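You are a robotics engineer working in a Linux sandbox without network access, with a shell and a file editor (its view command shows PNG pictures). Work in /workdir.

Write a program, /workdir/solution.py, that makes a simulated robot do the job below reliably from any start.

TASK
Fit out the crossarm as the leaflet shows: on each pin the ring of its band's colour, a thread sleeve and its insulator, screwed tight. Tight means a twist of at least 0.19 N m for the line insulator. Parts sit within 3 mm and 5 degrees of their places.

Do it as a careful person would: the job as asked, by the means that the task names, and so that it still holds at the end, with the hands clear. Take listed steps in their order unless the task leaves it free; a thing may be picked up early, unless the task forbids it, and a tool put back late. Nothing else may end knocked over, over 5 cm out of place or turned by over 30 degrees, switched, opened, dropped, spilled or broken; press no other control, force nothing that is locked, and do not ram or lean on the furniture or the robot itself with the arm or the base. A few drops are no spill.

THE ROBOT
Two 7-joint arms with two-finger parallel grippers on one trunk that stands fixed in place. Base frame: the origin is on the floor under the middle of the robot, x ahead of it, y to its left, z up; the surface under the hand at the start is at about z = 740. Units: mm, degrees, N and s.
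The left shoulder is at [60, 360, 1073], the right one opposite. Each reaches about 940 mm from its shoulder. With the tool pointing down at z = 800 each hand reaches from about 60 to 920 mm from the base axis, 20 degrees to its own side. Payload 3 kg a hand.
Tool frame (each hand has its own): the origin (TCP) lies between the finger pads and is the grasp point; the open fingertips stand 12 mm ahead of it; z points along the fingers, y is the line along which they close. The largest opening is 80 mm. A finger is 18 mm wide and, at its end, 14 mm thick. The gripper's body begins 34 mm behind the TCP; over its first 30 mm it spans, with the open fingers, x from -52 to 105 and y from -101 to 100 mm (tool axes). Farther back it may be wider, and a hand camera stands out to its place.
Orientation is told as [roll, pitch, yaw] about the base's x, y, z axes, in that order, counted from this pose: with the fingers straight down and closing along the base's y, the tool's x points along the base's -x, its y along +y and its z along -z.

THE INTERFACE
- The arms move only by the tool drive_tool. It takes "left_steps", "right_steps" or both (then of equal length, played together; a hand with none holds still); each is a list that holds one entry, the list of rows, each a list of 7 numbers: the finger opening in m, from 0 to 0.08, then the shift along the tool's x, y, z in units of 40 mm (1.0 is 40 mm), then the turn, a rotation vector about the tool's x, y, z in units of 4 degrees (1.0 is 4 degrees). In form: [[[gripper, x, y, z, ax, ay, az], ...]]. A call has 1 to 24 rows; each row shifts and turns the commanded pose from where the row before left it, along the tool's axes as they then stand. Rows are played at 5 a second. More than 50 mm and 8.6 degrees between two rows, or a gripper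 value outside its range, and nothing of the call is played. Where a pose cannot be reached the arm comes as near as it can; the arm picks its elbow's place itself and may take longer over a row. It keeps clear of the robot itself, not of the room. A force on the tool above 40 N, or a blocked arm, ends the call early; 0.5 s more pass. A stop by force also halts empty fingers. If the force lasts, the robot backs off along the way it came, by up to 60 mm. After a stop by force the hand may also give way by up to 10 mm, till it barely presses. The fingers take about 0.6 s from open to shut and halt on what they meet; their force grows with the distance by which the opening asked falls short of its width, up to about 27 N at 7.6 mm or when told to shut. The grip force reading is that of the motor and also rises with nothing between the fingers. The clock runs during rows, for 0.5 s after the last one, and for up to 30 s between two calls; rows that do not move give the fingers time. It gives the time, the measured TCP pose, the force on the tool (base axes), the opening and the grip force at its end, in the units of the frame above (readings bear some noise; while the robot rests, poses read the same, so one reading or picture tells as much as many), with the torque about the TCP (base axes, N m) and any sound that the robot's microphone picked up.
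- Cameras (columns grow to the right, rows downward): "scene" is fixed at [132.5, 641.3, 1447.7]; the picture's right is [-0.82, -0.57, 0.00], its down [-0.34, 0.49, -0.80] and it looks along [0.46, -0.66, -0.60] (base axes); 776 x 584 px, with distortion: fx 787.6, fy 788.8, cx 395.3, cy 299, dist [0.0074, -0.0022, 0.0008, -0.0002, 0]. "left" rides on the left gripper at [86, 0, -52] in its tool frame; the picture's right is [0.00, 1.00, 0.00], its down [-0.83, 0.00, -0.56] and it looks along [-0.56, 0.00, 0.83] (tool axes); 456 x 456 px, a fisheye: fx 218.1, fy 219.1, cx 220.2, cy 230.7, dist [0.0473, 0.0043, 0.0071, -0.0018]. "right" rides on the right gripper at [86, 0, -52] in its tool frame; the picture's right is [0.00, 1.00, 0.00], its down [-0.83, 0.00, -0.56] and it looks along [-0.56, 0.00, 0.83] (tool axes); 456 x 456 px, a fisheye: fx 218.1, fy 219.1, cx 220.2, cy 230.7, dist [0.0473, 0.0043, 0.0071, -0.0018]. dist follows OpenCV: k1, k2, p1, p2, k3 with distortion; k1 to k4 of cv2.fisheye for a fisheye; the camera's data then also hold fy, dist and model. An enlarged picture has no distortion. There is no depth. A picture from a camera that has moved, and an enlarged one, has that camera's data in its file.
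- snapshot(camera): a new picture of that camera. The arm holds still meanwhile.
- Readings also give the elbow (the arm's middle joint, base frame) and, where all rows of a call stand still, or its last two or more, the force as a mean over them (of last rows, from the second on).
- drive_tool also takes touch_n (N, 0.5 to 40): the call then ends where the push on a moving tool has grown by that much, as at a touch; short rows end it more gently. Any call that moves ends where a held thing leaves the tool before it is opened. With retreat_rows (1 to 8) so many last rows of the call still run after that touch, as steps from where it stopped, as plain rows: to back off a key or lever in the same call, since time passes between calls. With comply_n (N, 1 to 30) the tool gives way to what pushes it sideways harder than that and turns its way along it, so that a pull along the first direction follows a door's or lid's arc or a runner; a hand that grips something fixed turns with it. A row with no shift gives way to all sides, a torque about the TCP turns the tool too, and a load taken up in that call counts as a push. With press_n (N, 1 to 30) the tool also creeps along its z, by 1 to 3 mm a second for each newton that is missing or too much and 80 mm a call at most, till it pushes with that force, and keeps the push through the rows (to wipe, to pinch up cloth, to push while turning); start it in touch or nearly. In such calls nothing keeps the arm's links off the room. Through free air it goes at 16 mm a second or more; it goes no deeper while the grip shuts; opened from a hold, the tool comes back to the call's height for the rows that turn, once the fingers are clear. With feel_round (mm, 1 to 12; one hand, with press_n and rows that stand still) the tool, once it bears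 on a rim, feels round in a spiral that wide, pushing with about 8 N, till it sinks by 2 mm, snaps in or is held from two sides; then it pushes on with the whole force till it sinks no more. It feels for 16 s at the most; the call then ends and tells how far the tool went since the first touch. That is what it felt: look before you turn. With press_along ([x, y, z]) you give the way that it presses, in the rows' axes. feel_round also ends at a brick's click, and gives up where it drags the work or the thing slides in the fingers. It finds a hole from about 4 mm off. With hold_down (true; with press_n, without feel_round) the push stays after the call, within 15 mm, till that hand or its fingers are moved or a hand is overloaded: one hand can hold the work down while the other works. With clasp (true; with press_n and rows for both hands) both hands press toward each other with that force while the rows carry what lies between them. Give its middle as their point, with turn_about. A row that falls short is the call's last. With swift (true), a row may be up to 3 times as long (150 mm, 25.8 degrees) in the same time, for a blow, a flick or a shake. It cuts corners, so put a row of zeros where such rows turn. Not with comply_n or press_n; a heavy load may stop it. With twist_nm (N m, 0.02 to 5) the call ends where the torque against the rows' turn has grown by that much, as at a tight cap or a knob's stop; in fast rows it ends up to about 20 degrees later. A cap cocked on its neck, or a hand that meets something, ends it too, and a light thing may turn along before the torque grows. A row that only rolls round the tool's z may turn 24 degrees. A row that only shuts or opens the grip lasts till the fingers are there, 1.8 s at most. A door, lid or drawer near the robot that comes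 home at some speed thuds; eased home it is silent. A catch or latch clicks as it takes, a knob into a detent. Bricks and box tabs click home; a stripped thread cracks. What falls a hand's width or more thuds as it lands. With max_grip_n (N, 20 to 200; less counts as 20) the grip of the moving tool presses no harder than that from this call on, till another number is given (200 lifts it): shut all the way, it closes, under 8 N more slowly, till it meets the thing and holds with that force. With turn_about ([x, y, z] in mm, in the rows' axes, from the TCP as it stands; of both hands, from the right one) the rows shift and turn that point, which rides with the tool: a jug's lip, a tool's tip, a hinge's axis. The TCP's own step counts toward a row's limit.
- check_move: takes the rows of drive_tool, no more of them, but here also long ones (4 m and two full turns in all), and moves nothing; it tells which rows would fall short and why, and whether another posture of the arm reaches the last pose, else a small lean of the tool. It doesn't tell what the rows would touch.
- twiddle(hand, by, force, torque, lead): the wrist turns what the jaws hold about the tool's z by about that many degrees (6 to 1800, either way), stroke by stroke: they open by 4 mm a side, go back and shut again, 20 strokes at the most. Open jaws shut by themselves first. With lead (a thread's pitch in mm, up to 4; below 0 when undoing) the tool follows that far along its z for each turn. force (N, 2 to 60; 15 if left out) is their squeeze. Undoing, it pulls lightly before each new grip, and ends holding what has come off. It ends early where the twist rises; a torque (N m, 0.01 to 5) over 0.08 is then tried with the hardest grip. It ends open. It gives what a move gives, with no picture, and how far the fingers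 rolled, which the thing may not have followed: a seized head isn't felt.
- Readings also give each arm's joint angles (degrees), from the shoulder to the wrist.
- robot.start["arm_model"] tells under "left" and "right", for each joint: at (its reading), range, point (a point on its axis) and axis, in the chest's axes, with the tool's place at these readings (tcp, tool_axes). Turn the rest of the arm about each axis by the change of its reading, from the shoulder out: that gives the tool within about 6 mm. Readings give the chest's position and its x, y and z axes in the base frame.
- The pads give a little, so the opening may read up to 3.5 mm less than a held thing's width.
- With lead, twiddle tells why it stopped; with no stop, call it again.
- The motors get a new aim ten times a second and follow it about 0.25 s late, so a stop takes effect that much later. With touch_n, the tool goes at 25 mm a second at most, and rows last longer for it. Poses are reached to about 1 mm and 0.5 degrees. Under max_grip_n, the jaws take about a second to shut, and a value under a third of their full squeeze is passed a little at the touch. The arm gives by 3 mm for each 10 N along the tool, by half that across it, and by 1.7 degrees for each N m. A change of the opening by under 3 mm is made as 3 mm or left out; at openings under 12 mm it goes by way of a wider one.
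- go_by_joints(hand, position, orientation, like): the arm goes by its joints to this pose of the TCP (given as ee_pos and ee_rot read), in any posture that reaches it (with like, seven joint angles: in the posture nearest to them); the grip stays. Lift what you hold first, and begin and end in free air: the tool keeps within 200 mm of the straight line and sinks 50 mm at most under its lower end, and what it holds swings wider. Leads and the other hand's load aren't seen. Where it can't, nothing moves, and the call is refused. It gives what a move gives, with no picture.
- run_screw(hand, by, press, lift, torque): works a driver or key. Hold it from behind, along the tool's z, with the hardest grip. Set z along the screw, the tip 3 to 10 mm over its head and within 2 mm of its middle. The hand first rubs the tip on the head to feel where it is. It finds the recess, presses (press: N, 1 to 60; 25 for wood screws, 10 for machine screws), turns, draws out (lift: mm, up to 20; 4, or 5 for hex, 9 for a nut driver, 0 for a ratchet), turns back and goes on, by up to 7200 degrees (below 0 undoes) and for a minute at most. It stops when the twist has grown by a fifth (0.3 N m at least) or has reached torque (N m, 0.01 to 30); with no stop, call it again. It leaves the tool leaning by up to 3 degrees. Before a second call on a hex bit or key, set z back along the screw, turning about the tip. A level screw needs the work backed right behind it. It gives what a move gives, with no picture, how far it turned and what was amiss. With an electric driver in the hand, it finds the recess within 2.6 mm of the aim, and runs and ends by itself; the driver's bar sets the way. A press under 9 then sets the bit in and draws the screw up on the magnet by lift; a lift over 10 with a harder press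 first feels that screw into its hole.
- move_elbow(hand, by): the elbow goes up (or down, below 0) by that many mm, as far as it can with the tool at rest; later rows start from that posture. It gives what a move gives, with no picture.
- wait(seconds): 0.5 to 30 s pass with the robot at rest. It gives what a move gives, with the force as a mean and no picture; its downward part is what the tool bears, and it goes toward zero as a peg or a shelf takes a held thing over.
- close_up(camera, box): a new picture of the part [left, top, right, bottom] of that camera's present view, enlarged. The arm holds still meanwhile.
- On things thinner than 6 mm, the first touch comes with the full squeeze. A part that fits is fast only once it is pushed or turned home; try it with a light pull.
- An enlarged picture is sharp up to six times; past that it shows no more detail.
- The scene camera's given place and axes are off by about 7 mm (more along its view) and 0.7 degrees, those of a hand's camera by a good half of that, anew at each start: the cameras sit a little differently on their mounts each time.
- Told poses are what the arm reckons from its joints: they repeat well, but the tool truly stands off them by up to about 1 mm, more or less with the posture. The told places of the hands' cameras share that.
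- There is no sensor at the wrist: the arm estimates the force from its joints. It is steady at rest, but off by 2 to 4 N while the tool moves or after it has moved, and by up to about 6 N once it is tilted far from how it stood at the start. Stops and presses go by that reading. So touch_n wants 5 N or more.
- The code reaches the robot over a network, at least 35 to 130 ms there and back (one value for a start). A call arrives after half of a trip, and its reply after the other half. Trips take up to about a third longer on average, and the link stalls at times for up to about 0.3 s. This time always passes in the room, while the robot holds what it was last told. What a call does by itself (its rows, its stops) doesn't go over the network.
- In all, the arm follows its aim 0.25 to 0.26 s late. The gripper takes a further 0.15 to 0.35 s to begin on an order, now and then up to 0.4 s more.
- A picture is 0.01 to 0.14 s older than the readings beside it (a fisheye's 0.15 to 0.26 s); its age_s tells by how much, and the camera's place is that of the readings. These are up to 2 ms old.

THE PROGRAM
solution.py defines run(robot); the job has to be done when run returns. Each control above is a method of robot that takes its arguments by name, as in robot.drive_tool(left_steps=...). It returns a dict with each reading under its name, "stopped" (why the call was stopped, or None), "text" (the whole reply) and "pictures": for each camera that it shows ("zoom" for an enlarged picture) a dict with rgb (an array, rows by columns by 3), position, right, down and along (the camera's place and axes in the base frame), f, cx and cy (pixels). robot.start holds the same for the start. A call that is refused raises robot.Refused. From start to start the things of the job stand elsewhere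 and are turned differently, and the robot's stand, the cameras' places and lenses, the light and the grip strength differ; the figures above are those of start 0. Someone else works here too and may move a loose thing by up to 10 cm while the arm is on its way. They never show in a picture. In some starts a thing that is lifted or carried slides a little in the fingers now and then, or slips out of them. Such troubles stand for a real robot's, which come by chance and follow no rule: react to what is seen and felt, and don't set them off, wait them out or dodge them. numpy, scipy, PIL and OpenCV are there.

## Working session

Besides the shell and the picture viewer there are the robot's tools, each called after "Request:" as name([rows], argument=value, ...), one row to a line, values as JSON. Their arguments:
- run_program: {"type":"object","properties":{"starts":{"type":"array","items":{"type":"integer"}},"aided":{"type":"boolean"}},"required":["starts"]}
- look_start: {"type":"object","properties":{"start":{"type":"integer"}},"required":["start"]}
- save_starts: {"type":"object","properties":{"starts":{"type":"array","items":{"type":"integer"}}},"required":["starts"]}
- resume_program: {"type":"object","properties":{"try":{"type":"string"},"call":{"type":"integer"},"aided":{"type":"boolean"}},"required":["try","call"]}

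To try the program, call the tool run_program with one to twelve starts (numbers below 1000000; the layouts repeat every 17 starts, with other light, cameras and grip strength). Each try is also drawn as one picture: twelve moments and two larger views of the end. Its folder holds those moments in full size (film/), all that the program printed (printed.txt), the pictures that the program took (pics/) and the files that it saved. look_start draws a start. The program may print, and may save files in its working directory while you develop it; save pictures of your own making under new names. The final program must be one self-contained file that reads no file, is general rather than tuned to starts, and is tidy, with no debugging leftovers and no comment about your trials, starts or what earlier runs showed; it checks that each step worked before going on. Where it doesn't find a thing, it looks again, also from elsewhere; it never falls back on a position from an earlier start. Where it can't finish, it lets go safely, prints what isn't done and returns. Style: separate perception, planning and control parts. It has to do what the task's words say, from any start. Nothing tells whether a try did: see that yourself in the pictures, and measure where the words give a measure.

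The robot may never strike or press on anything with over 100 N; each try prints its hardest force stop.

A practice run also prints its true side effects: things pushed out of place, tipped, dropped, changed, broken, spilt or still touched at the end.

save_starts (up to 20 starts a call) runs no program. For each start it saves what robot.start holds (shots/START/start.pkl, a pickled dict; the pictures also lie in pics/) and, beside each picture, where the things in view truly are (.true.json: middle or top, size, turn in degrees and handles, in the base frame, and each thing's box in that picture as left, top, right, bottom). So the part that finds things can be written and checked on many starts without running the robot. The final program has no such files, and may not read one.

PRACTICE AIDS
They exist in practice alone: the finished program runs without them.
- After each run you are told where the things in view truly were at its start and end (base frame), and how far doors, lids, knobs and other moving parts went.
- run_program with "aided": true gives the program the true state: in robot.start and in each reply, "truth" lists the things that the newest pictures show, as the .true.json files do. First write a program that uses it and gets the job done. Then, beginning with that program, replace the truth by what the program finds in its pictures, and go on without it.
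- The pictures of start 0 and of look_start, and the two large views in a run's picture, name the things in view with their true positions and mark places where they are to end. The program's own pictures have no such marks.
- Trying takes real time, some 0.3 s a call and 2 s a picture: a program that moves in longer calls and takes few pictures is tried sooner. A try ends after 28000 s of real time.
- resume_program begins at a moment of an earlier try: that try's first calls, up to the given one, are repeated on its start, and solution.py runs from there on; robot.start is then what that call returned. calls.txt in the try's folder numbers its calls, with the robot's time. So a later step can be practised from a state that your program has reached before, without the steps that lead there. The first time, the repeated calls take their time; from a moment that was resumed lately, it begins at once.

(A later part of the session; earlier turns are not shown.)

```bash
cd /workdir/dev && cat src/a_model.py src/f_job.py
```

```text
"""Fit out the crossarm: a ring, a thread sleeve and an insulator on each pin.

Parts of this file: the job's model, perception, planning, control, the job.
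Units are mm, degrees, N and N m; places are in the base frame.
"""
import itertools
from dataclasses import dataclass, field, replace
from functools import cached_property, lru_cache

import cv2
import numpy as np
from scipy.optimize import least_squares
from scipy.spatial.transform import Rotation

# ============================================================================
# Model: what the leaflet asks for, and the shapes of the things and the hand
# ============================================================================

HANDS = ("left", "right")
BAND_COLOURS = ("yellow", "green", "red", "blue")
INSULATOR_FOR = {"yellow": "brown", "green": "brown", "red": "brown", "blue": "white"}
KIND_OF = {**dict.fromkeys(BAND_COLOURS, "ring"), "orange": "sleeve",
           "brown": "insulator", "white": "insulator"}
STEPS = ("ring", "sleeve", "insulator")

UP = np.array([0.0, 0.0, 1.0])
TABLE_Z = 740.0
BAR_BOTTOM, BAR_TOP, NUT_TOP, PIN_STEP, PIN_TOP = TABLE_Z + np.array([12, 52, 58, 109, 140.0])
BAR_HALF_WIDTH, BAND_HALF_LENGTH, BAR_OVERHANG, PIN_SPACING = 20.0, 34.0, 45.0, 200.0
LEAFLET_HALF_WIDTH, LEAFLET_LEAN, LEAFLET_HEIGHT, LEAFLET_DEPTH = 210.0, 125.0, 265.0, 193.0

# Round parts as convex pieces, each a list of (radius, height over the foot).
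PROFILE = {
    "ring": [[(17, 0), (18, 1), (18, 15), (17, 16)]],
    "sleeve": [[(10, 0), (10.4, 1), (10.4, 27), (9, 31)]],
    "insulator": [[(37, 0), (39.5, 4.5), (39, 16), (33, 33.5), (20, 46)],
                  [(20, 46), (20, 56)],
                  [(20, 56), (25, 61), (25, 72), (21, 80.5), (11, 85)]],
}
HEIGHT = {"ring": 16.0, "sleeve": 31.0, "insulator": 85.0}
RADIUS = {"ring": 18.0, "sleeve": 10.5, "insulator": 40.0}
GRIP_WIDTH = {"ring": 36.0, "sleeve": 21.0, "insulator": 50.0}
SEAT_Z = {"ring": NUT_TOP, "sleeve": PIN_TOP - 28.0, "insulator": PIN_TOP - 57.0}
RESTING_TILTS = {"ring": (0, 90), "sleeve": (0, 90, 180), "insulator": (0, 104, 180)}
RING_HOLE, THREAD_PITCH, THREAD_LENGTH = 9.0, 4.0, 12.0

TOOL_DOWN = np.diag([-1.0, 1.0, -1.0])
FINGER_TIP, PALM, CAMERA_IN_TOOL = 12.0, 34.0, (86.0, 0.0, -52.0)


def unit(vector):
    return vector / np.linalg.norm(vector)


def turn(axis, degrees):
    return Rotation.from_rotvec(np.radians(degrees) * np.asarray(axis, float)).as_matrix()


def angle_between(a, b):
    return np.degrees(np.arccos(np.clip(unit(a) @ unit(b), -1, 1)))


def heading(degrees):
    return np.array([np.cos(np.radians(degrees)), np.sin(np.radians(degrees)), 0.0])


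def bearing(vector):
    return np.degrees(np.arctan2(vector[1], vector[0]))


def wrap(degrees):
    return (degrees + 180.0) % 360.0 - 180.0


def at_height(point, z):
    return np.array([point[0], point[1], z], float)


def shortest_turn(a, b):
    """The least rotation that takes direction a to direction b."""
    axis = np.cross(a, b)
    if np.linalg.norm(axis) < 1e-9:
        return np.eye(3) if a @ b > 0 else turn(unit(np.cross(a, [0.6, 0.8, 0.1])), 180)
    return turn(unit(axis), angle_between(a, b))


@dataclass(frozen=True, eq=False)
class Pose:
    """A frame: its origin, and its axes as the columns of a matrix."""
    origin: np.ndarray
    axes: np.ndarray = field(default_factory=lambda: np.eye(3))

    def apply(self, points):
        return np.asarray(points, float) @ self.axes.T + self.origin

    def local(self, points):
        return (np.asarray(points, float) - self.origin) @ self.axes

    def __matmul__(self, other):
        return Pose(self.apply(other.origin), self.axes @ other.axes)

    def inverse(self):
        return Pose(-self.origin @ self.axes, self.axes.T)

    def shifted(self, by):
        return Pose(self.origin + by, self.axes)

    def at_height(self, z):
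        return Pose(at_height(self.origin, z), self.axes)

    @property
    def axis(self):
        return self.axes[:, 2]


def box_corners(low, high):
    return np.array(list(itertools.product(*zip(low, high))), float)


def lathe(profile, sides=48):
    a = np.linspace(0, 2 * np.pi, sides, endpoint=False)
    return np.vstack([np.c_[r * np.cos(a), r * np.sin(a), np.full(sides, z)] for r, z in profile])


SHAPE = {kind: [lathe(piece) for piece in pieces] for kind, pieces in PROFILE.items()}
NUT_SHAPE = lathe([(14.5, BAR_TOP - TABLE_Z), (14.5, NUT_TOP + 1.2 - TABLE_Z)], 6) @ turn(UP, 30)
PIN_SHAPE = [lathe([(r, z - TABLE_Z) for r, z in piece]) for piece in (
    [(8, NUT_TOP), (8, PIN_STEP), (6.5, PIN_STEP + 3)],
    [(6.5, PIN_STEP + 3), (6.5, PIN_TOP - 2), (5, PIN_TOP)])]


def finger_boxes(opening):
    """The fingers as boxes (low corner, high corner) in the tool frame."""
    half = opening / 2
    one = [((-9, half, -6), (9, half + 14, FINGER_TIP)),
           ((-10, half + 5, -18), (10, half + 21, -6)),
           ((-11, half + 8, -PALM), (11, half + 27, -18))]
    return one + [((lo[0], -hi[1], lo[2]), (hi[0], -lo[1], hi[2])) for lo, hi in one]


BODY_BOXES = [((-20, -105, -85), (20, 105, -PALM)),      # palm
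              ((-32, -105, -150), (32, 105, -85)),       # back of the hand
              ((-45, -45, -190), (45, 45, -105)),        # flange
              ((-53, -16, -86), (-20, 16, -44)),         # box beside the palm
              ((72, -13, -80), (98, 13, -48)),           # camera
              ((98, -13, -80), (106, 13, -59)),
              ((20, -6, -100), (72, 6, -68))]            # camera stalk


def resting(kind, place, tilt=0.0, direction=0.0):
    """A part's pose on the table: its middle over the place, its top tilted toward the direction."""
    axes = turn(UP, direction) @ turn([0, 1, 0], tilt)
    lowest = min((piece @ axes[2]).min() for piece in SHAPE[kind])
    return Pose(at_height(place - axes[:, 2] * HEIGHT[kind] / 2, TABLE_Z - lowest), axes)


@dataclass(eq=False)
class Part:
    """A loose part. Its frame has the origin at its foot and z along its axis."""
    colour: str
    pose: Pose
    quality: float = 1.0

    @property
    def kind(self):
        return KIND_OF[self.colour]

    @property
    def middle(self):
        return self.pose.apply([0, 0, HEIGHT[self.kind] / 2])

    @property
    def upright(self):
        return angle_between(self.pose.axis, UP) < 8

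    def pieces(self):
        return [self.pose.apply(piece) for piece in SHAPE[self.kind]]

    def reversed(self):
        return replace(self, pose=self.pose @ Pose(UP * HEIGHT[self.kind], turn([0, 1, 0], 180)))


@dataclass(eq=False)
class Pin:
    """A pin. Its frame lies on the table under it, with x along the crossarm."""
    colour: str
    pose: Pose
    seen_by: dict = field(default_factory=dict)
    mounted: list = field(default_factory=list)     # the kinds of part that were put on it
    done: list = field(default_factory=list)        # those that were then found to sit right

    def place(self, hand=None):
        """Where the pin stands as that hand reckons it."""
        return self.seen_by.get(hand, self.pose).origin

    def colour_for(self, kind):
        return {"ring": self.colour, "sleeve": "orange", "insulator": INSULATOR_FOR[self.colour]}[kind]

    def pieces(self):
        on_pin = [piece + UP * (SEAT_Z[kind] - TABLE_Z) for kind in self.mounted for piece in SHAPE[kind]]
        return [self.pose.apply(piece) for piece in [NUT_SHAPE, *PIN_SHAPE, *on_pin]]


@dataclass(eq=False)
class Bench:
    """All that is known to be on the table."""
    pins: list
    leaflet: Pose = None
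    parts: list = field(default_factory=list)

    @property
    def bar(self):
        """The crossarm's frame: on the table under its middle, x along it."""
        ends = self.pins[0].pose.origin, self.pins[-1].pose.origin
        return Pose(at_height(np.mean(ends, 0), TABLE_Z), turn(UP, bearing(ends[1] - ends[0])))

    def bar_boxes(self):
        """The crossarm's tube and its two feet, in its own frame."""
        half = 1.5 * PIN_SPACING + BAR_OVERHANG
        boxes = [((-half, -BAR_HALF_WIDTH, BAR_BOTTOM - TABLE_Z), (half, BAR_HALF_WIDTH, BAR_TOP - TABLE_Z))]
        for x in (-PIN_SPACING, PIN_SPACING):
            boxes += [((x - 24, -42, 0), (x + 24, 42, 16)), ((x - 16, -26, 0), (x + 16, 26, 42))]
        return boxes

    def fixed_pieces(self, but=None):
        pieces = [self.bar.apply(box_corners(*box)) for box in self.bar_boxes()]
        pieces += [piece for pin in self.pins if pin is not but for piece in pin.pieces()]
        if self.leaflet is not None:
            levels = np.linspace(0, 1, 23)
            for pair in zip(levels, levels[1:]):
                pieces.append(self.leaflet.apply(
                    [(x, y, share * LEAFLET_HEIGHT) for y in (-LEAFLET_HALF_WIDTH, LEAFLET_HALF_WIDTH) for share in pair
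                     for x in (share * LEAFLET_LEAN, LEAFLET_DEPTH + share * (LEAFLET_LEAN - LEAFLET_DEPTH))]))
        return pieces

    def pieces(self, *but):
        """The convex pieces of all things but these pins and parts."""
        pin = next((thing for thing in but if thing in self.pins), None)
        return self.fixed_pieces(pin) + [piece for part in self.parts if part not in but for piece in part.pieces()]

    def still_loose(self, colour):
        """How many parts of a colour are not fitted yet."""
        return sum(pin.colour_for(KIND_OF[colour]) == colour and KIND_OF[colour] not in pin.done for pin in self.pins)


# ============================================================================
# The job
# ============================================================================

SURVEY_Z = 1100.0
SURVEY_STOPS = ((480, 380), (700, 340), (670, 80), (460, 100))
PARKING_PLACE, PARKING_POSTURE = (450, 540), (-25, -20, 0, 138, 0, 62, -25)
PIN_LOOKS = ((90, 0, 0), (0, -30, 30), (-90, 0, 0))    # yaw, step aside and rise of the tool over a pin
SURVEY_YAWS = (0, 60, -45, 130)
TOUCH_N, PRESS_N, TIGHT_NM = 6.0, 9.0, 0.5
SEAT_TOLERANCE = {"ring": 8.0, "sleeve": 3.5, "insulator": 4.0}     # for heights as the camera measures them
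ROUNDS, GOES_PER_ROUND = 4, 3


class Job:
    def __init__(self, robot):
        self.link = Link(robot)
        self.arms = {hand: Arm(self.link, hand) for hand in HANDS}
        self.bench, self.upset = None, False
        self.under_way = None       # the move whose part is in the hand
        self.ruled_out = []         # moves that the arms could not follow
        self.survey_yaws = itertools.cycle(SURVEY_YAWS)

    # ---- getting about

    def go(self, arm, goal, held=None):
        arm.move(*route(arm.hand, arm.aim, goal, arm.width, Terrain(self.bench.fixed_pieces()), held))

    def park(self, arm):
        """Take an arm up and aside, and put its elbow right."""
        place = tool_pose([PARKING_PLACE[0], PARKING_PLACE[1] * SIDE[arm.hand], SURVEY_Z], 0)
        if np.linalg.norm(arm.aim.origin - place.origin) > 20:
            try:
                arm.move(*over(arm.aim, place, SURVEY_Z))
            except Trouble:
                if arm.pose.origin[2] < SURVEY_Z - 60:
                    raise
        if arm.twisted or np.linalg.norm(arm.aim.origin - place.origin) > 20:
            arm.straighten(place.origin, PARKING_POSTURE)

    def use(self, hand):
        """The arm of that hand, in a good posture and with the other one out of its way."""
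        for arm in self.arms.values():
            if arm.hand != hand:
                self.park(arm)
        if self.arms[hand].twisted:
            self.park(self.arms[hand])
        return self.arms[hand]

    # ---- looking

    def survey(self):
        """Wide views from all over the table, by hand; each survey looks from new sides."""
        views, yaw = {hand: [] for hand in HANDS}, next(self.survey_yaws)
        for hand in HANDS:
            arm = self.use(hand)
            arm.set_opening(80)
            for x, y in SURVEY_STOPS:
                arm.move(*over(arm.aim, tool_pose([x, y * SIDE[hand], SURVEY_Z], -yaw * SIDE[hand]), SURVEY_Z))
                views[hand].append(arm.wide_view())
        return views

    def learn_bench(self):
        """Find the crossarm and the leaflet, calibrate the cameras on the pins, and find the parts."""
        for _ in SURVEY_YAWS:
            views = self.survey()
            pins = find_pins(views["left"] + views["right"])
            if pins:
                break
        else:
            raise Trouble("the crossarm's pins were not found")
        self.bench = Bench(pins)
        self.bench.leaflet = find_leaflet(views["left"] + views["right"], self.bench.bar)
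        for hand in HANDS[::-1]:
            self.learn_pins(self.use(hand))
        for pin in pins:
            pin.pose = next(iter(pin.seen_by.values()), pin.pose)
        for hand in HANDS:
            for view in views[hand]:
                view.set_mount(self.arms[hand].mount)
                note_parts(self.bench, view)
        DBG("parts", [(p.colour, p.middle[:2].round().tolist(), round(float(p.quality), 2)) for p in self.bench.parts])

    def learn_pins(self, arm):
        """Look closely at each pin that the arm can work at, from several sides."""
        looks = []
        for extra in (0, 35, -35):
            for number, pin in enumerate(self.bench.pins):
                above = at_height(pin.place(), PIN_TOP + 45)
                middle = middle_yaw(arm.hand, above) + extra
                if strain(arm.hand, tool_pose(at_height(above, ABOVE_PIN + 90), middle)) == np.inf:
                    continue
                for yaw, aside, rise in PIN_LOOKS[::(-1) ** number]:
                    pose = tool_pose(above + rise * UP, middle + yaw)
                    pose = pose.shifted(aside * pose.axes[:, 1])
                    if strain(arm.hand, pose) < np.inf:
                        self.go(arm, pose)
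                        band = box_corners((-BAND_HALF_LENGTH, -BAR_HALF_WIDTH, BAR_TOP - TABLE_Z),
                                           (BAND_HALF_LENGTH, BAR_HALF_WIDTH, BAR_TOP - TABLE_Z))
                        points = np.vstack([pin.pose.apply(band), at_height(above, PIN_TOP + 8)])
                        looks.append((arm.close_view(points, 10), pin))
            if not looks:
                return
            arm.mount, poses, agree = calibrate(looks, np.zeros(6))
            if agree > 0.55:
                for pin, pose in poses.items():
                    pin.seen_by[arm.hand] = pose
                return

    def search(self):
        for views in self.survey().values():
            for view in views:
                note_parts(self.bench, view)

    def close_look(self, arm, part):
        view = arm.close_view(np.vstack(part.pieces()), 8 + 0.4 * RADIUS[part.kind])
        return view, view.silhouette(self.bench.fixed_pieces(), grow=4)

    def look_again(self, arm, part, looks):
        """A close look at a part from another side than these."""
        poses = look_poses(arm.hand, part, arm.aim, Terrain(self.bench.pieces(part)))
        self.go(arm, max(poses, default=arm.aim, key=lambda pose: all(
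            np.linalg.norm(pose.apply(CAMERA_IN_TOOL) - view.camera.origin) > 90 for view, _ in looks)))
        return self.close_look(arm, part)

    def examine(self, arm, part, near):
        """Go over a part and measure how it rests; it replaces the one in the bench's list."""
        poses = look_poses(arm.hand, part, near, Terrain(self.bench.pieces(part)))
        if not poses:
            raise Trouble(f"the {part.kind} is out of sight")
        self.go(arm, poses[0])
        note_parts(self.bench, arm.wide_view())
        alike = [other for other in self.bench.parts if other.colour == part.colour]
        found = min(alike, key=lambda other: np.linalg.norm(other.middle - part.middle), default=None)
        if found is None or np.linalg.norm(found.middle - part.middle) > 60:
            raise Trouble(f"the {part.colour} {part.kind} is no longer where it was")
        self.bench.parts.remove(found)
        looks = [self.close_look(arm, found)]
        fitted = fit_resting(looks, found, [0])
        DBG("examine", part.colour, part.middle - fitted.middle, fitted.middle, fitted.quality, TRUE(fitted.middle))
        if fitted.quality < 0.65:
            looks.append(self.look_again(arm, found, looks))
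            fitted = fit_resting(looks, found, RESTING_TILTS[part.kind])
            DBG("examine2", fitted.middle, fitted.pose.axis, fitted.quality, TRUE(fitted.middle))
            if fitted.quality < 0.35:
                raise Trouble(f"what looked like the {part.colour} {part.kind} is something else")
        if part.kind == "sleeve":
            if abs(fitted.pose.axis[2]) < 0.5:
                looks.append(self.look_again(arm, fitted, []))
            if is_reversed([view for view, _ in looks], fitted):
                fitted = fitted.reversed()
        self.bench.parts.append(fitted)
        return fitted

    def measure_hold(self, arm, move, held):
        """How a held part now sits in the fingers; the same one if it has not moved."""
        if not arm.holds(move.width):
            raise Trouble(f"the {held.kind} is no longer in the hand")
        seen = fit_held(arm.close_view(arm.pose.apply(np.vstack(held.pieces())), 14), held)
        moved = np.linalg.norm(seen.middle - held.middle) > 2.2 or angle_between(seen.pose.axis, held.pose.axis) > 5
        DBG("hold", held.colour, seen.quality, seen.middle - held.middle, round(angle_between(seen.pose.axis, held.pose.axis)), "MOVED" * bool(moved), TRUE(arm.pose.apply(held.middle)), round(angle_between(arm.pose.axes @ held.pose.axis, UP)))
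        return seen if moved and seen.quality > 0.25 else held

    def height_on_pin(self, arm, pin, kind):
        """How high the foot of the part of that kind on a pin is; None if three looks show none."""
        place = pin.place(arm.hand)
        above = at_height(place, max(ABOVE_PIN + 30, SEAT_Z[kind] + HEIGHT[kind] + 45))
        middle = middle_yaw(arm.hand, above)
        yaw = np.clip(wrap(lean_and_yaw(arm.hand, arm.aim)[1] - middle), -120, 120)
        for turned in np.array([0, -60, -120]) * np.sign(yaw) + yaw:
            self.go(arm, tool_pose(above, middle + turned))
            ends = [at_height(place, z) for z in (SEAT_Z[kind], max(SEAT_Z[kind] + HEIGHT[kind] + 15, PIN_TOP))]
            height = height_on_pin(arm.close_view(np.array(ends), RADIUS[kind] + 5), pin.colour_for(kind), place)
            DBG("on pin", kind, height and height - SEAT_Z[kind], TRUE(at_height(place, SEAT_Z[kind] + HEIGHT[kind] / 2), kind))
            if height is not None:
                return height
        return None

    # ---- handling

    def grasp(self, arm, move):
        """Close the fingers on a part; returns it in the tool's frame."""
        arm.set_opening(move.opening)
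        self.go(arm, move.above_part)
        if arm.move(move.grip, step=5, touch=TOUCH_N + 2):
            raise Trouble(f"the hand met something on its way to the {move.part.kind}")
        arm.settle(move.grip, within=0.6)
        arm.set_opening(0)
        DBG("pick", arm.hand, move.part.colour, move.cost, arm.width, arm.pose.origin - move.grip.origin, round(angle_between(move.grip.axis, -UP)), move.release and round(angle_between(move.release.axis, -UP)), "pin" if move.pin else "aside", TRUE(move.part.middle))
        if not arm.holds(move.width):
            raise Trouble(f"the fingers did not get the {move.part.kind}")
        return replace(move.held, pose=move.held.pose.shifted(arm.pose.local(move.grip.origin) * [1, 0, 1]))

    def hover(self, arm, move, held):
        """Carry a part to above its target, allowing for how it sits in the fingers by then."""
        above = move.target.shifted(move.rise)
        for _ in range(3):
            self.go(arm, above @ held.pose.inverse(), held)
            before, held = held, self.measure_hold(arm, move, held)
            if held is before:
                break
        arm.settle(above @ held.pose.inverse())
        return held

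    def let_go(self, arm, move):
        arm.set_opening(move.opening)
        self.under_way = None
        arm.move(arm.aim.at_height(max(arm.aim.origin[2] + 40, ABOVE_PIN + 30)))

    def put_on_table(self, arm, move, held):
        self.hover(arm, move, held)
        arm.move(arm.aim.shifted(-move.rise), step=5, touch=TOUCH_N)
        self.bench.parts.append(settled(move))
        self.let_go(arm, move)

    def lower_onto_pin(self, arm, held):
        """Lower a part that is over its pin, feeling for the pin if it sticks. Tells whether it went on."""
        def short_by():
            return (arm.pose @ held.pose).origin[2] - RELEASE_Z[held.kind]

        touched = arm.move(arm.aim.shifted(-UP * (short_by() + (0 if held.kind == "ring" else 4))), step=3, touch=TOUCH_N)
        DBG("lowered", held.kind, touched, short_by(), arm.force)
        if short_by() > (20 if held.kind == "ring" else 5):
            arm.feel_down(PRESS_N)
            DBG("felt", held.kind, short_by(), arm.force)
        return short_by() < (25 if held.kind == "ring" else 14)

    def put_on_pin(self, arm, move, held):
        for _ in range(3):
            held = self.hover(arm, move, held)
            if self.lower_onto_pin(arm, held):
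                return self.let_go(arm, move)
        raise Trouble(f"the {held.kind} did not go onto the {move.pin.colour} pin")

    def grasp_on_pin(self, arm, pin, kind, height):
        """Close the fingers on a part that is on a pin, from straight above; returns the move and the part as held."""
        part = Part(pin.colour_for(kind), Pose(at_height(pin.place(arm.hand), height)))
        grip = tool_pose(part.pose.apply(UP * GRIP_HEIGHTS[kind][0]), middle_yaw(arm.hand, part.middle))
        move = Move(arm.hand, part, grip, 0.0)
        return move, self.grasp(arm, move)

    def screw_tight(self, arm, pin, height):
        """Turn the insulator on a pin home. Tells whether the twist rose as asked."""
        move, _ = self.grasp_on_pin(arm, pin, "insulator", height or SEAT_Z["insulator"] + THREAD_LENGTH / 2)
        if height is None or height < SEAT_Z["insulator"] + THREAD_LENGTH / 2:
            # It may have dropped past the start of the thread: it takes there when it is drawn up.
            caught = arm.move(arm.aim.shifted((THREAD_LENGTH + 1) * UP), step=2, touch=TOUCH_N + 2)
            DBG("drawn up", caught, arm.pose.origin[2] - move.grip.origin[2])
        arm.set_opening(move.opening)
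        tight = any(arm.twiddle(360 * THREAD_LENGTH / THREAD_PITCH, TIGHT_NM) for _ in range(2))
        self.let_go(arm, move)
        return tight

    def recover(self):
        """Leave both hands empty and raised; a part that is still held goes back to where it came from."""
        move = self.under_way
        for arm in self.arms.values():
            arm.lose_aim()
            if move and move.hand == arm.hand and arm.holds(move.width):
                if arm.shaken:
                    self.park(arm)
                self.put_on_table(arm, replace(move, release=move.grip, pin=None), move.held)
            if arm.opening == 0:
                arm.set_opening(min(arm.width + 20, 80))
            if arm.aim.origin[2] < SURVEY_Z - 100:
                arm.move(arm.aim.at_height(SURVEY_Z - 90))
                arm.set_opening(80)
                if self.bench:
                    note_parts(self.bench, arm.wide_view())
        self.under_way = None

    # ---- the steps

    def next_moves(self, pin, kind):
        """The best list of moves toward getting a part of that kind onto a pin."""
        for part in candidates(self.bench, pin, kind):
            for moves in plans(self.bench, part, pin):
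                moves = [move for move in moves if not any(move.is_like(other) for other in self.ruled_out)]
                if moves:
                    return moves
        self.search()
        raise Trouble(f"no {pin.colour_for(kind)} {kind} was found that can be taken")

    def bring(self, pin, kind):
        """One move toward getting a part onto a pin; it may as well end on the table."""
        first = self.next_moves(pin, kind)[0]
        arm = self.use(first.hand)
        part = self.examine(arm, first.part, first.grip)
        moves, terrain = self.next_moves(pin, kind), Terrain(self.bench.fixed_pieces())
        moves = [move for move in moves
                 if move.part is part and move.hand == arm.hand and move.cost < moves[0].cost + 6]
        move = next((move for move in moves[:40] if arm.can_follow(move.course(arm.aim, terrain))), None)
        if move is None:
            DBG("no move", len(moves))
            self.ruled_out += moves[:1]
            return
        held = self.grasp(arm, move)
        self.bench.parts.remove(part)
        self.under_way = move
        if move.pin is None:
            return self.put_on_table(arm, move, held)
        try:
            self.put_on_pin(arm, move, held)
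        finally:
            if np.linalg.norm((arm.pose.origin - pin.place())[:2]) < 40:
                pin.mounted.append(kind)

    def finish(self, pin, kind):
        """See to it that the part on a pin is seated, and an insulator tight."""
        arm = self.use(min(pin.seen_by, key=lambda hand: np.linalg.norm(self.arms[hand].aim.origin - pin.place())))
        height, ready = self.height_on_pin(arm, pin, kind), True
        if kind == "insulator":
            try:
                ready = self.screw_tight(arm, pin, height)
            finally:
                if height is None and arm.opening == 0 and arm.width < GRIP_WIDTH["sleeve"] + 4:
                    pin.mounted.remove(kind)
            height = self.height_on_pin(arm, pin, kind) or SEAT_Z[kind]
        elif height is None:
            pin.mounted.remove(kind)
            raise Trouble(f"the {kind} is not on the pin")
        elif height > SEAT_Z[kind] + SEAT_TOLERANCE[kind]:
            move, held = self.grasp_on_pin(arm, pin, kind, max(height, RELEASE_Z[kind]))
            self.lower_onto_pin(arm, held)
            self.let_go(arm, move)
        if not ready or height > SEAT_Z[kind] + SEAT_TOLERANCE[kind]:
            raise Trouble(f"the {kind} is not home yet")
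        pin.done.append(kind)

    def work_on(self, pin, kind):
        if kind not in pin.mounted:
            self.bring(pin, kind)
        if kind in pin.mounted:
            self.finish(pin, kind)

    def stand_clear(self):
        for arm in self.arms.values():
            self.park(arm)

    def attempt(self, action, *arguments):
        """Do something, after clearing up whatever went wrong before. Tells whether it went well."""
        try:
            if self.upset:
                self.recover()
            self.upset = False
            action(*arguments)
        except (Trouble, ValueError, cv2.error) as trouble:
            print(f"setback: {trouble}"[:80])
            DBG("TROUBLE", action.__name__, [getattr(a, "colour", a) for a in arguments], trouble, "" if isinstance(trouble, Trouble) else _tb.format_exc())
            self.upset = True
        return not self.upset

    def do(self):
        """Returns what is left undone."""
        if any(self.attempt(self.learn_bench) for _ in range(3)):
            for (step, kind), _, pin in itertools.product(enumerate(STEPS), range(ROUNDS), self.bench.pins):
                for _ in range(GOES_PER_ROUND):
                    if len(pin.done) == step:
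                        self.attempt(self.work_on, pin, kind)
            undone = [f"the {kind} on the {pin.colour} pin"
                      for kind in STEPS for pin in self.bench.pins if kind not in pin.done]
        else:
            undone = ["all of it"]
        any(self.attempt(self.stand_clear) for _ in range(3))
        return undone


def run(robot):
    undone = Job(robot).do()
    print("not done: " + ", ".join(undone) if undone else "done")
```

```bash
cd /workdir/dev && cat src/d_plan.py src/e_control.py
```

```text
# ============================================================================
# Planning
# ============================================================================

SIDE = {"left": 1, "right": -1}
SHOULDER = {hand: np.array([60.0, 360.0 * side, 1073.0]) for hand, side in SIDE.items()}
WRIST_BEHIND, WRIST_ASIDE, WRIST_RADIUS = 207.0, 88.0, 62.0
WRIST_REACH, REACH_COSTS = (200, 290, 665, 700), (6, 0, 0, 2)
ROLL_MIDDLE, ROLL_HALF_RANGE = 45.0, 145.0

GRIP_HEIGHTS = {"ring": (8,), "sleeve": (22, 28), "insulator": (67,)}
PITCHES = (0, 10, -10, 20, -20, 30, -30, 40, 50)
RELEASE_Z = {"ring": PIN_STEP - 15, "sleeve": SEAT_Z["sleeve"], "insulator": SEAT_Z["insulator"] + THREAD_LENGTH}
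ABOVE_PIN = PIN_TOP + 14
ABOVE_PARTS = TABLE_Z + HEIGHT["insulator"] + 12


def tool_pose(point, yaw, lean=np.zeros(3)):
    """The tool pointing down, turned by yaw, then leaned by a level rotation vector."""
    return Pose(np.array(point, float),
                Rotation.from_rotvec(lean, degrees=True).as_matrix() @ turn(UP, yaw) @ TOOL_DOWN)


def pitched(pose, degrees):
    """The tool swung about the line on which it closes; above 0 its camera rises."""
    return Pose(pose.origin, pose.axes @ turn([0, 1, 0], degrees))


def middle_yaw(hand, point):
    """The yaw at which the wrist's last joint is in the middle of its range."""
    return bearing(point - SHOULDER[hand]) - SIDE[hand] * ROLL_MIDDLE


def lean_and_yaw(hand, pose):
    lean = shortest_turn(-UP, pose.axis)
    middle = middle_yaw(hand, pose.origin)
    yaw = middle + wrap(bearing(-lean.T @ pose.axes[:, 0]) - middle)
    return Rotation.from_matrix(lean).as_rotvec(degrees=True), yaw


def swing(hand, start, goal, roll=None):
    """Lean and yaw at both ends of a move, so that the wrist rolls the way round that its joint allows."""
    (lean0, yaw0), (lean1, yaw1) = lean_and_yaw(hand, start), lean_and_yaw(hand, goal)
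    if roll is not None:
        by_joint = bearing(start.origin - SHOULDER[hand]) + SIDE[hand] * roll
        yaw0 = by_joint + wrap(yaw0 - by_joint)
    if abs(wrap(yaw1 - yaw0)) < 5:
        yaw1 = yaw0 + wrap(yaw1 - yaw0)
    return np.r_[lean0, yaw0], np.r_[lean1, yaw1]


def between(start, goal, angles, shares):
    """Poses at these shares of the way from start to goal; angles is their swing."""
    turns = [angles[0] + share * (angles[1] - angles[0]) for share in shares]
    return [tool_pose(start.origin + share * (goal.origin - start.origin), turned[3], turned[:3])
            for share, turned in zip(shares, turns)]


def wrist_of(hand, pose):
    flange = pose.origin - WRIST_BEHIND * pose.axis
    inward = SHOULDER[hand] - flange
    return flange + WRIST_ASIDE * unit(inward - (inward @ pose.axis) * pose.axis)


def strain(hand, pose):
    """A cost that grows as a pose nears the arm's limits, and is infinite beyond them."""
    stretch = np.linalg.norm(wrist_of(hand, pose) - SHOULDER[hand])
    if not WRIST_REACH[0] < stretch < WRIST_REACH[-1]:
        return np.inf
    lean, yaw = lean_and_yaw(hand, pose)
    roll, lean = abs(yaw - middle_yaw(hand, pose.origin)) / ROLL_HALF_RANGE, np.linalg.norm(lean)
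    if roll > 1 or lean > 100:
        return np.inf
    return roll ** 4 + roll / 4 + lean / 15 + (lean / 45) ** 2 + np.interp(stretch, WRIST_REACH, REACH_COSTS)


def box_surface(low, high, spacing=8):
    counts = np.ceil((np.array(high) - low) / spacing).astype(int) + 1
    points = np.stack(np.meshgrid(*map(np.linspace, low, high, counts)), -1).reshape(-1, 3)
    return points[np.any(np.isclose(points, low) | np.isclose(points, high), axis=1)]


@lru_cache(maxsize=None)
def hand_points(opening):
    return np.vstack([box_surface(*box) for box in BODY_BOXES + finger_boxes(opening)])


WRIST_POINTS = lathe([(WRIST_RADIUS * np.cos(a), -WRIST_RADIUS * np.sin(a)) for a in np.linspace(0, 1.5, 9)], 30)


def arm_points(hand, pose, opening):
    """Points on the hand, the wrist and the end of the forearm."""
    wrist = wrist_of(hand, pose)
    joints = [wrist + along * unit(SHOULDER[hand] - wrist) for along in (0, 70, 140)]
    return np.vstack([pose.apply(hand_points(round(opening)))] + [WRIST_POINTS + joint for joint in joints])


class Terrain:
    """The top of all that is on the table, as a map of heights."""
    CORNER, CELL, CELLS = np.array([100.0, -800.0]), 1.25, np.array([800, 1280])
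    MARGIN_COSTS = ((20, 0.0), (12.5, 0.7), (7.5, 2.0), (5, 4.0), (2.5, 10.0))

    def __init__(self, pieces):
        self.heights = np.full(self.CELLS, TABLE_Z, np.float32)
        for piece in sorted(pieces, key=lambda piece: piece[:, 2].max()):
            cv2.fillConvexPoly(self.heights, cv2.convexHull(self._cells(piece)[:, ::-1].copy()), float(piece[:, 2].max()))
        self._grown = {}

    def _cells(self, points):
        return np.clip(np.round((points[:, :2] - self.CORNER) / self.CELL), 0, self.CELLS - 1).astype(np.int32)

    def headroom(self, points, margin):
        """How far the points stay above everything that lies within the margin beside them."""
        if margin not in self._grown:
            size = 2 * int(margin / self.CELL) + 1
            self._grown[margin] = cv2.dilate(self.heights, np.ones((size, size), np.uint8))
        return (points[:, 2] - self._grown[margin][tuple(self._cells(points).T)]).min()

    def tightness(self, points):
        """A cost that grows as the points come near to things, and is infinite where they touch."""
        return next((cost for margin, cost in self.MARGIN_COSTS if self.headroom(points, margin) > 3), np.inf)

    def open_spots(self, bar):
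        """Places between the robot and the crossarm; those with most room and near the middle first."""
        room = cv2.distanceTransform((self.heights <= TABLE_Z).astype(np.uint8), cv2.DIST_L2, 5) * self.CELL
        spots = level_grid(np.arange(370, bar.origin[0] - 60, 10.0), np.arange(-400, 401, 10.0), TABLE_Z)
        score = np.minimum(room[tuple(self._cells(spots.reshape(-1, 3)).T)], 150).reshape(spots.shape[:2])
        score = (score > 55) * (score + 100 - 0.3 * np.abs(spots[..., 1]))
        found = []
        while len(found) < 8 and score.max() > 0:
            found.append(spots[np.unravel_index(score.argmax(), score.shape)])
            score[np.linalg.norm(spots - found[-1], axis=-1) < 70] = 0
        return found


def over(start, goal, height):
    """Up to a height, across, and down to the goal."""
    height = max(height, goal.origin[2])
    return ([start.at_height(height)] * bool(start.origin[2] < height - 3) + [goal.at_height(height)]
            + [goal] * bool(goal.origin[2] < height - 1))


def route(hand, start, goal, opening, terrain, held=None):
    """The poses through which the tool gets to a goal, over whatever is in the way."""
    height, load = goal.origin[2], np.vstack(held.pieces()) if held else np.zeros((0, 3))
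    for pose in between(start, goal, swing(hand, start, goal), np.linspace(0, 1, 25)):
        points = np.vstack([arm_points(hand, pose, opening), pose.apply(load)])
        spare = min(terrain.headroom(points, 12.5) - 12, points[:, 2].min() - ABOVE_PARTS)
        height = max(height, pose.origin[2] - spare)
    return over(start, goal, height)


@dataclass(eq=False)
class Move:
    """A way for one hand to take a part and to let it go: on a pin, or else on the table."""
    hand: str
    part: Part
    grip: Pose
    cost: float
    release: Pose = None
    pin: Pin = None

    @cached_property
    def held(self):
        """The part in the tool's frame."""
        return replace(self.part, pose=self.grip.inverse() @ self.part.pose)

    @property
    def by_its_ends(self):
        return abs(self.held.pose.axis[1]) > 0.7

    @property
    def width(self):
        return (HEIGHT if self.by_its_ends else GRIP_WIDTH)[self.part.kind]

    @property
    def opening(self):
        return max(self.width + 16, 1.45 * self.width)

    @property
    def manner(self):
        """Moves of the same manner can let the part go in the same ways."""
        return self.hand, *np.round(self.held.pose.axis, 1), *np.round(self.held.middle)

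    @property
    def target(self):
        """The part's pose where it is let go."""
        return self.release @ self.held.pose

    @property
    def above_part(self):
        return self.grip.at_height(max(ABOVE_PARTS + 20, self.grip.origin[2] + 40))

    @property
    def rise(self):
        """How far above its target the part is brought before it is lowered."""
        return UP * (ABOVE_PIN - RELEASE_Z[self.part.kind] if self.pin else ABOVE_PARTS - TABLE_Z)

    def is_like(self, other):
        return (self.hand == other.hand and self.pin is other.pin
                and np.linalg.norm(self.part.middle - other.part.middle) < 10)

    def course(self, start, terrain):
        """All poses that the tool goes through."""
        return (route(self.hand, start, self.above_part, self.opening, terrain) + [self.grip]
                + route(self.hand, self.grip, self.release.shifted(self.rise), self.width, terrain, self.held)
                + [self.release])


def by_cost(moves):
    return sorted((move for move in moves if move.cost < np.inf), key=lambda move: move.cost)


def touches_body(held):
    points = np.vstack(held.pieces())
    return any(np.all((points > np.subtract(low, 3)) & (points < np.add(high, 3)), axis=1).any()
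               for low, high in BODY_BOXES)


def above_table(pose):
    """The tool raised, if need be, till its fingertips clear the table."""
    fingertips = pose.apply([(x, 0, FINGER_TIP) for x in (-9, 9)])[:, 2].min()
    return pose.shifted(UP * max(TABLE_Z + 3.5 - fingertips, 0))


def effort(move, pose, terrain):
    """The cost of lowering the hand to a pose from above."""
    cost = max(strain(move.hand, pose), strain(move.hand, pose.shifted(110 * UP)))
    return cost if cost == np.inf else cost + terrain.tightness(arm_points(move.hand, pose, move.opening))


def grips(part):
    """The tool's poses at which the fingers close on a part, each with a cost."""
    standing, along = abs(part.pose.axis[2]) > 0.9, bearing(part.pose.axis)
    yaws = np.arange(0, 360, 15) if standing else (along, along + 180)
    places = [(height, yaw, height / 30) for height in GRIP_HEIGHTS[part.kind] for yaw in yaws]
    if not standing and part.kind != "insulator":
        places += [(HEIGHT[part.kind] / 2, along + side, 3) for side in (-90, 90)]
    for (height, yaw, cost), pitch in itertools.product(places, PITCHES):
        pose = pitched(tool_pose(part.pose.apply([0, 0, height]), yaw), pitch)
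        yield above_table(pose.shifted(at_height(pose.axis, 0) * (-12 if standing else 0))), cost


def grasps(part, terrain, hands=HANDS):
    """All ways to take a part from the table, the easiest first."""
    moves = [Move(hand, part, pose, cost) for pose, cost in grips(part) for hand in hands]
    return by_cost(replace(move, cost=move.cost + effort(move, move.grip, terrain))
                   for move in moves if not touches_body(move.held))


def all_round(pose, point):
    """The pose turned about the upright through a point, in steps."""
    return [Pose(point, turn(UP, yaw)) @ pose.shifted(-point) for yaw in range(0, 360, 15)]


def releases_on_pin(move, pin):
    if move.by_its_ends or move.hand not in pin.seen_by:
        return []
    foot = at_height(pin.place(move.hand), RELEASE_Z[move.part.kind])
    return [(pose, 0) for pose in all_round(Pose(foot) @ move.held.pose.inverse(), foot)]


def releases_on_table(move, spot):
    """The tool's poses at which its part stands or lies at a spot, or nearly so, each with a cost."""
    found = []
    for pitch in range(-40, 56, 5):
        pose = pitched(tool_pose(np.zeros(3), 0), pitch)
        part = replace(move.held, pose=pose @ move.held.pose)
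        tilt = angle_between(part.pose.axis, UP)
        askew = min(abs(tilt - resting_tilt) for resting_tilt in RESTING_TILTS[part.kind][:2])
        if askew < 12:
            lowest = at_height(part.middle, np.vstack(part.pieces())[:, 2].min())
            cost = askew / 3 + 3 * (tilt > 45)
            found += [(turned, cost) for turned in all_round(above_table(pose.shifted(spot - lowest)), spot)]
    return found


def with_releases(moves, releases, terrain, pin=None):
    """The moves, each continued to the best few of the poses that releases(move) gives."""
    best, found = {}, []
    for move in moves:
        if move.manner not in best:
            costs = [(cost + effort(move, pose, terrain), pose) for pose, cost in releases(move)]
            best[move.manner] = sorted(costs, key=lambda option: option[0])[:6]
        found += [replace(move, cost=move.cost + cost, release=pose, pin=pin) for cost, pose in best[move.manner]]
    return by_cost(found)


def settled(move):
    """The part as it comes to rest when a move lets it go on the table."""
    part = replace(move.part, pose=move.target)
    tilt = min(RESTING_TILTS[part.kind], key=lambda tilt: abs(tilt - angle_between(part.pose.axis, UP)))
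    return replace(part, pose=resting(part.kind, part.middle, tilt, bearing(part.pose.axis)))


def moves_onto_pin(bench, part, pin):
    moves = grasps(part, Terrain(bench.pieces(part)), list(pin.seen_by))
    return with_releases(moves, lambda move: releases_on_pin(move, pin), Terrain(bench.pieces(part, pin)), pin)


def moves_aside(bench, part, pin=None):
    """Moves that take a part to an open spot; with a pin, such that it can go onto that pin from there."""
    terrain = Terrain(bench.pieces(part))
    moves, rest = grasps(part, terrain), replace(bench, parts=[other for other in bench.parts if other is not part])
    for spot in Terrain(bench.pieces()).open_spots(bench.bar) if pin is None else terrain.open_spots(bench.bar):
        found, onward = with_releases(moves, lambda move: releases_on_table(move, spot), terrain), {}
        for move in found if pin else ():
            lie = tuple(np.round(move.target.axis * 3))
            if lie not in onward:
                onward[lie] = min((on.cost for on in moves_onto_pin(rest, settled(move), pin)), default=np.inf)
            move.cost += onward[lie]
        if by_cost(found):
            return by_cost(found)
    return []


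def neighbours(bench, place, but):
    """The loose parts that the hand could meet while it works at a place, the nearest first."""
    apart = {part: np.linalg.norm((part.middle - place)[:2]) for part in bench.parts if part is not but}
    return sorted((part for part in apart if apart[part] < 190), key=apart.get)


def ease_of_taking(part, pieces):
    return min((move.cost for move in grasps(part, Terrain(pieces))), default=np.inf)


def hemmed_in_by(bench, pin, part):
    """A loose part that would be hard to take once this part is on the pin; or None."""
    later = replace(pin, mounted=pin.mounted + [part.kind]).pieces()
    for other in neighbours(bench, pin.place(), part):
        pieces = bench.pieces(part, other)
        if ease_of_taking(other, pieces + later) > max(ease_of_taking(other, pieces) + 3, 10):
            return other
    return None


def candidates(bench, pin, kind):
    """The loose parts that suit a pin. Like parts go to their pins in the order in which they stand."""
    colour, along = pin.colour_for(kind), bench.bar.axes[:, 0]
    waiting = [other for other in bench.pins if other.colour_for(kind) == colour and kind not in other.done]
    parts = sorted((part for part in bench.parts if part.colour == colour), key=lambda part: part.middle @ along)
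    if len(parts) == len(waiting):
        return np.roll(parts, -waiting.index(pin)).tolist()
    return sorted(parts, key=lambda part: np.linalg.norm(part.middle - pin.place()))


def plans(bench, part, pin):
    """Lists of moves that bring a part nearer to its pin, the most direct list first."""
    direct = moves_onto_pin(bench, part, pin)
    in_the_way = hemmed_in_by(bench, pin, part) if direct else None
    if in_the_way:
        yield moves_aside(bench, in_the_way)
    yield [move for move in direct if move.cost < 18]
    yield by_cost(direct + moves_aside(bench, part, pin))
    yield moves_aside(bench, part)
    blockers = neighbours(bench, part.middle, part)
    for blocker in sorted(blockers, key=lambda other: ease_of_taking(part, bench.pieces(part, other)) == np.inf):
        yield moves_aside(bench, blocker)


def look_poses(hand, part, near, terrain):
    """Poses from which a hand sees a part well, those most like the pose near first.

    A part that lies is best seen from the side of one of its ends.
    """
    top, lying = at_height(part.middle, TABLE_Z + 130 + HEIGHT[part.kind] / 2), abs(part.pose.axis[2]) < 0.7
    found = []
    for yaw, pitch in itertools.product(range(0, 360, 30), (0, 15, -15, 30)):
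        pose = pitched(tool_pose(top - 60 * lying * heading(yaw), yaw), pitch)
        pose = pose.shifted(UP * max(12 - terrain.headroom(arm_points(hand, pose, 80), 12.5), 0))
        camera = pose.apply(CAMERA_IN_TOOL)
        rim = at_height(part.middle, TABLE_Z + 4) + lathe([(RADIUS[part.kind], 0)], 12)
        rays = rim[:, None] + np.linspace(0.05, 0.8, 40)[:, None] * (camera - rim)[:, None]
        blocked = np.mean([terrain.headroom(ray, 0) < 0 for ray in rays])
        sidelong = lying * ramp(abs(unit(camera - part.middle) @ part.pose.axis), 0.55, 0.2)
        unlike = np.degrees(Rotation.from_matrix(pose.axes @ near.axes.T).magnitude())
        found.append((strain(hand, pose) + 8 * blocked + 6 * sidelong + unlike / 90
                      + (pose.origin[2] - top[2]) / 60, pose))
    return [pose for cost, pose in sorted(found, key=lambda option: option[0]) if cost < np.inf]


# ============================================================================
# Control
# ============================================================================

class Trouble(Exception):
    """A step did not go as it should."""


class Link:
    """The connection to the robot, with its latest readings."""

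    def __init__(self, robot):
        self.robot, self.readings = robot, robot.start

    def call(self, control, **arguments):
        try:
            reply = getattr(self.robot, control)(**arguments)
        except self.robot.Refused as refusal:
            raise Trouble(f"{control} was refused: {refusal}")
        if "left_ee_pos" in reply:
            self.readings = reply
        return reply


def shares_of_way(size, ease):
    """Shares from just after 0 to 1, at most 1 / size apart; with ease, they start and end slowly."""
    for count in itertools.count(max(1, int(np.ceil(size)))):
        steps = np.minimum(np.minimum(np.arange(count) + 1, count - np.arange(count)), 3 if ease else 1)
        if steps.max() * size <= 1.001 * steps.sum():
            return np.cumsum(steps) / steps.sum()


class Arm:
    """One arm with its gripper and camera."""
    ROWS_PER_CALL, ROW_SHIFT, ROW_TURN = 24, 45.0, 8.0

    def __init__(self, link, hand):
        self.link, self.hand = link, hand
        self.aim, self.aim_weight = self.pose, 3
        self.opening, self.shaken = 80.0, False
        picture = link.readings["pictures"][hand]
        first = View(picture, self.pose, self.width)
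        self.lens, self.camera_in_tool = picture, self.pose.inverse() @ first.told
        self.mount, self.table_colour = np.zeros(6), first.table_colour

    # ---- readings

    def _read(self, name):
        return np.array(self.link.readings[f"{self.hand}_{name}"], float)

    @property
    def pose(self):
        return Pose(self._read("ee_pos"),
                    Rotation.from_euler("xyz", self._read("ee_rot"), degrees=True).as_matrix() @ TOOL_DOWN)

    @property
    def width(self):
        return float(self._read("grip_width"))

    @property
    def joints(self):
        return self._read("joint angles")

    @property
    def twisted(self):
        """Whether the elbow has wandered far from its usual place, or the arm has failed to follow."""
        return self.shaken or abs(self.joints[2]) > 45

    @property
    def force(self):
        return self._read("contact_force")

    def holds(self, width):
        return self.opening == 0 and abs(self.width - width + 1) < 4

    # ---- pictures

    def wide_view(self):
        picture = self.link.call("snapshot", camera=self.hand)["pictures"][self.hand]
        view = View(picture, self.pose, self.width, self.mount)
        self.table_colour = view.table_colour
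        return view

    def close_view(self, points, margin):
        """An enlarged picture that shows these points with so many mm around them."""
        camera = self.pose @ self.camera_in_tool
        now = dict(self.lens, position=camera.origin, **dict(zip(("right", "down", "along"), camera.axes.T)))
        wide = View(now, mount=self.mount, table_colour=self.table_colour)
        pixels = wide.project(points)
        low, high = pixels.min(0), pixels.max(0)
        half = (high - low).max() / 2 + margin * wide.pixels_per_mm(np.mean(points, 0))
        half = np.clip(half, wide.size[0] / 12, wide.size[0] / 3)
        middle = np.clip((low + high) / 2, half, wide.size - half)
        box = [int(edge) for edge in (*(middle - half), *(middle + half))]
        picture = self.link.call("close_up", camera=self.hand, box=box)["pictures"]["zoom"]
        return View(picture, self.pose, self.width, self.mount, self.table_colour)

    # ---- motion

    def _way(self, goals, shift, turn_by, ease=False):
        """Poses from the aim through the goals, each within this shift and turn of the one before."""
        way, roll = [self.aim], self.joints[6]
        for goal in goals:
            angles = swing(self.hand, way[-1], goal, roll)
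            change = angles[1] - angles[0]
            size = max(np.linalg.norm(goal.origin - way[-1].origin) / shift,
                       (abs(change[3]) + np.linalg.norm(change[:3])) / turn_by)
            way += between(way[-1], goal, angles, shares_of_way(size, ease))
            roll += SIDE[self.hand] * change[3]
        return way

    def _row(self, start, goal):
        step = start.inverse() @ goal
        return [float(value) for value in (self.opening / 1000, *step.origin / 40,
                                           *Rotation.from_matrix(step.axes).as_rotvec(degrees=True) / 4)]

    def drive(self, rows, **options):
        return self.link.call("drive_tool", **{f"{self.hand}_steps": [rows]}, **options)

    def still_rows(self, count):
        return [self._row(self.aim, self.aim)] * count

    def lose_aim(self):
        """After a call that moved the commanded pose by itself, start from the measured one."""
        self.aim, self.aim_weight = self.pose, 1

    def _track_aim(self):
        """The commanded pose isn't told, so it is averaged from the poses reached in free air."""
        shift = self.pose.origin - self.aim.origin
        roll = Rotation.from_matrix(self.pose.axes @ self.aim.axes.T).as_rotvec()
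        if np.linalg.norm(shift) > 2.5 or np.degrees(np.linalg.norm(roll)) > 1.2:
            return self.lose_aim()
        self.aim_weight = min(self.aim_weight + 1, 5)
        self.aim = Pose(self.aim.origin + shift / self.aim_weight,
                        Rotation.from_rotvec(roll / self.aim_weight).as_matrix() @ self.aim.axes)

    def move(self, *goals, step=ROW_SHIFT, touch=None):
        """Go through the goals on straight lines. With touch (N), tell whether it was met."""
        way = self._way(goals, step, self.ROW_TURN, ease=touch is None)
        options = {} if touch is None else {"touch_n": touch}
        for first in range(0, len(way) - 1, self.ROWS_PER_CALL):
            poses = way[first:first + self.ROWS_PER_CALL + 1]
            reply = self.drive([self._row(*pair) for pair in zip(poses, poses[1:])], **options)
            if reply["stopped"]:
                self.lose_aim()
                if touch is not None and "force" in reply["stopped"]:
                    return True
                raise Trouble(f"the {self.hand} arm was stopped: {reply['stopped']}")
            self.aim = poses[-1]
        if np.linalg.norm(self.pose.origin - self.aim.origin) > 4 and "out of reach" not in reply["text"]:
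            self.drive(self.still_rows(3))
        missed = np.linalg.norm(self.pose.origin - self.aim.origin)
        askew = np.degrees(Rotation.from_matrix(self.pose.axes @ self.aim.axes.T).magnitude())
        self._track_aim()
        if missed > 8 or askew > 4:
            self.shaken = True
            raise Trouble(f"the {self.hand} arm fell short by {missed:.0f} mm and {askew:.0f} degrees")
        return False

    def can_follow(self, goals):
        """Whether the arm would get through these poses."""
        way = self._way(goals, 400, 50)[:self.ROWS_PER_CALL + 1]
        rows = [self._row(*pair) for pair in zip(way, way[1:])]
        text = self.link.call("check_move", **{f"{self.hand}_steps": [rows]})["text"]
        DBG("check", len(rows), text[:230]) if "fall short" in text else None
        return "would fall short" not in text

    def settle(self, goal, within=0.45):
        """Nudge the tool till it is measured over the goal; friction holds it back a little."""
        for _ in range(4):
            miss = at_height(goal.origin - self.pose.origin, 0)
            if np.linalg.norm(miss) < within:
                return
            self.drive([self._row(self.aim, self.aim.shifted(0.7 * miss))] + self.still_rows(1))
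            self.aim = self.aim.shifted(0.7 * miss)

    def straighten(self, position, posture):
        """Go by the joints to a place in free air, pointing down, in that posture."""
        self.link.call("go_by_joints", hand=self.hand, position=[float(value) for value in position],
                       orientation=[0, 0, 0], like=list(posture))
        self.shaken = False
        self.lose_aim()

    def feel_down(self, force):
        """From a touch on a rim, feel for the hole and push straight down till it sinks no more."""
        self.drive(self.still_rows(4), press_n=force, feel_round=3.5,
                   press_along=[float(value) for value in -self.aim.axes[2]])
        self.lose_aim()

    def twiddle(self, degrees, torque):
        """Turn what lies between the fingers along its thread. Tells whether the twist ended it."""
        reply = self.link.call("twiddle", hand=self.hand, by=degrees, force=25, torque=torque,
                               lead=float(np.sign(degrees)) * THREAD_PITCH)
        DBG("twiddle", [l for l in reply["text"].split("\n") if not l.startswith(("left", "right", "chest"))], self.pose.origin)
        self.lose_aim()
        self.opening = min(self.width, 80.0)
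        return "twist" in reply["text"]

    def set_opening(self, opening):
        """Open to so many mm; 0 grips."""
        if opening != self.opening:
            self.opening = float(opening)
            self.drive(self.still_rows(1))
```

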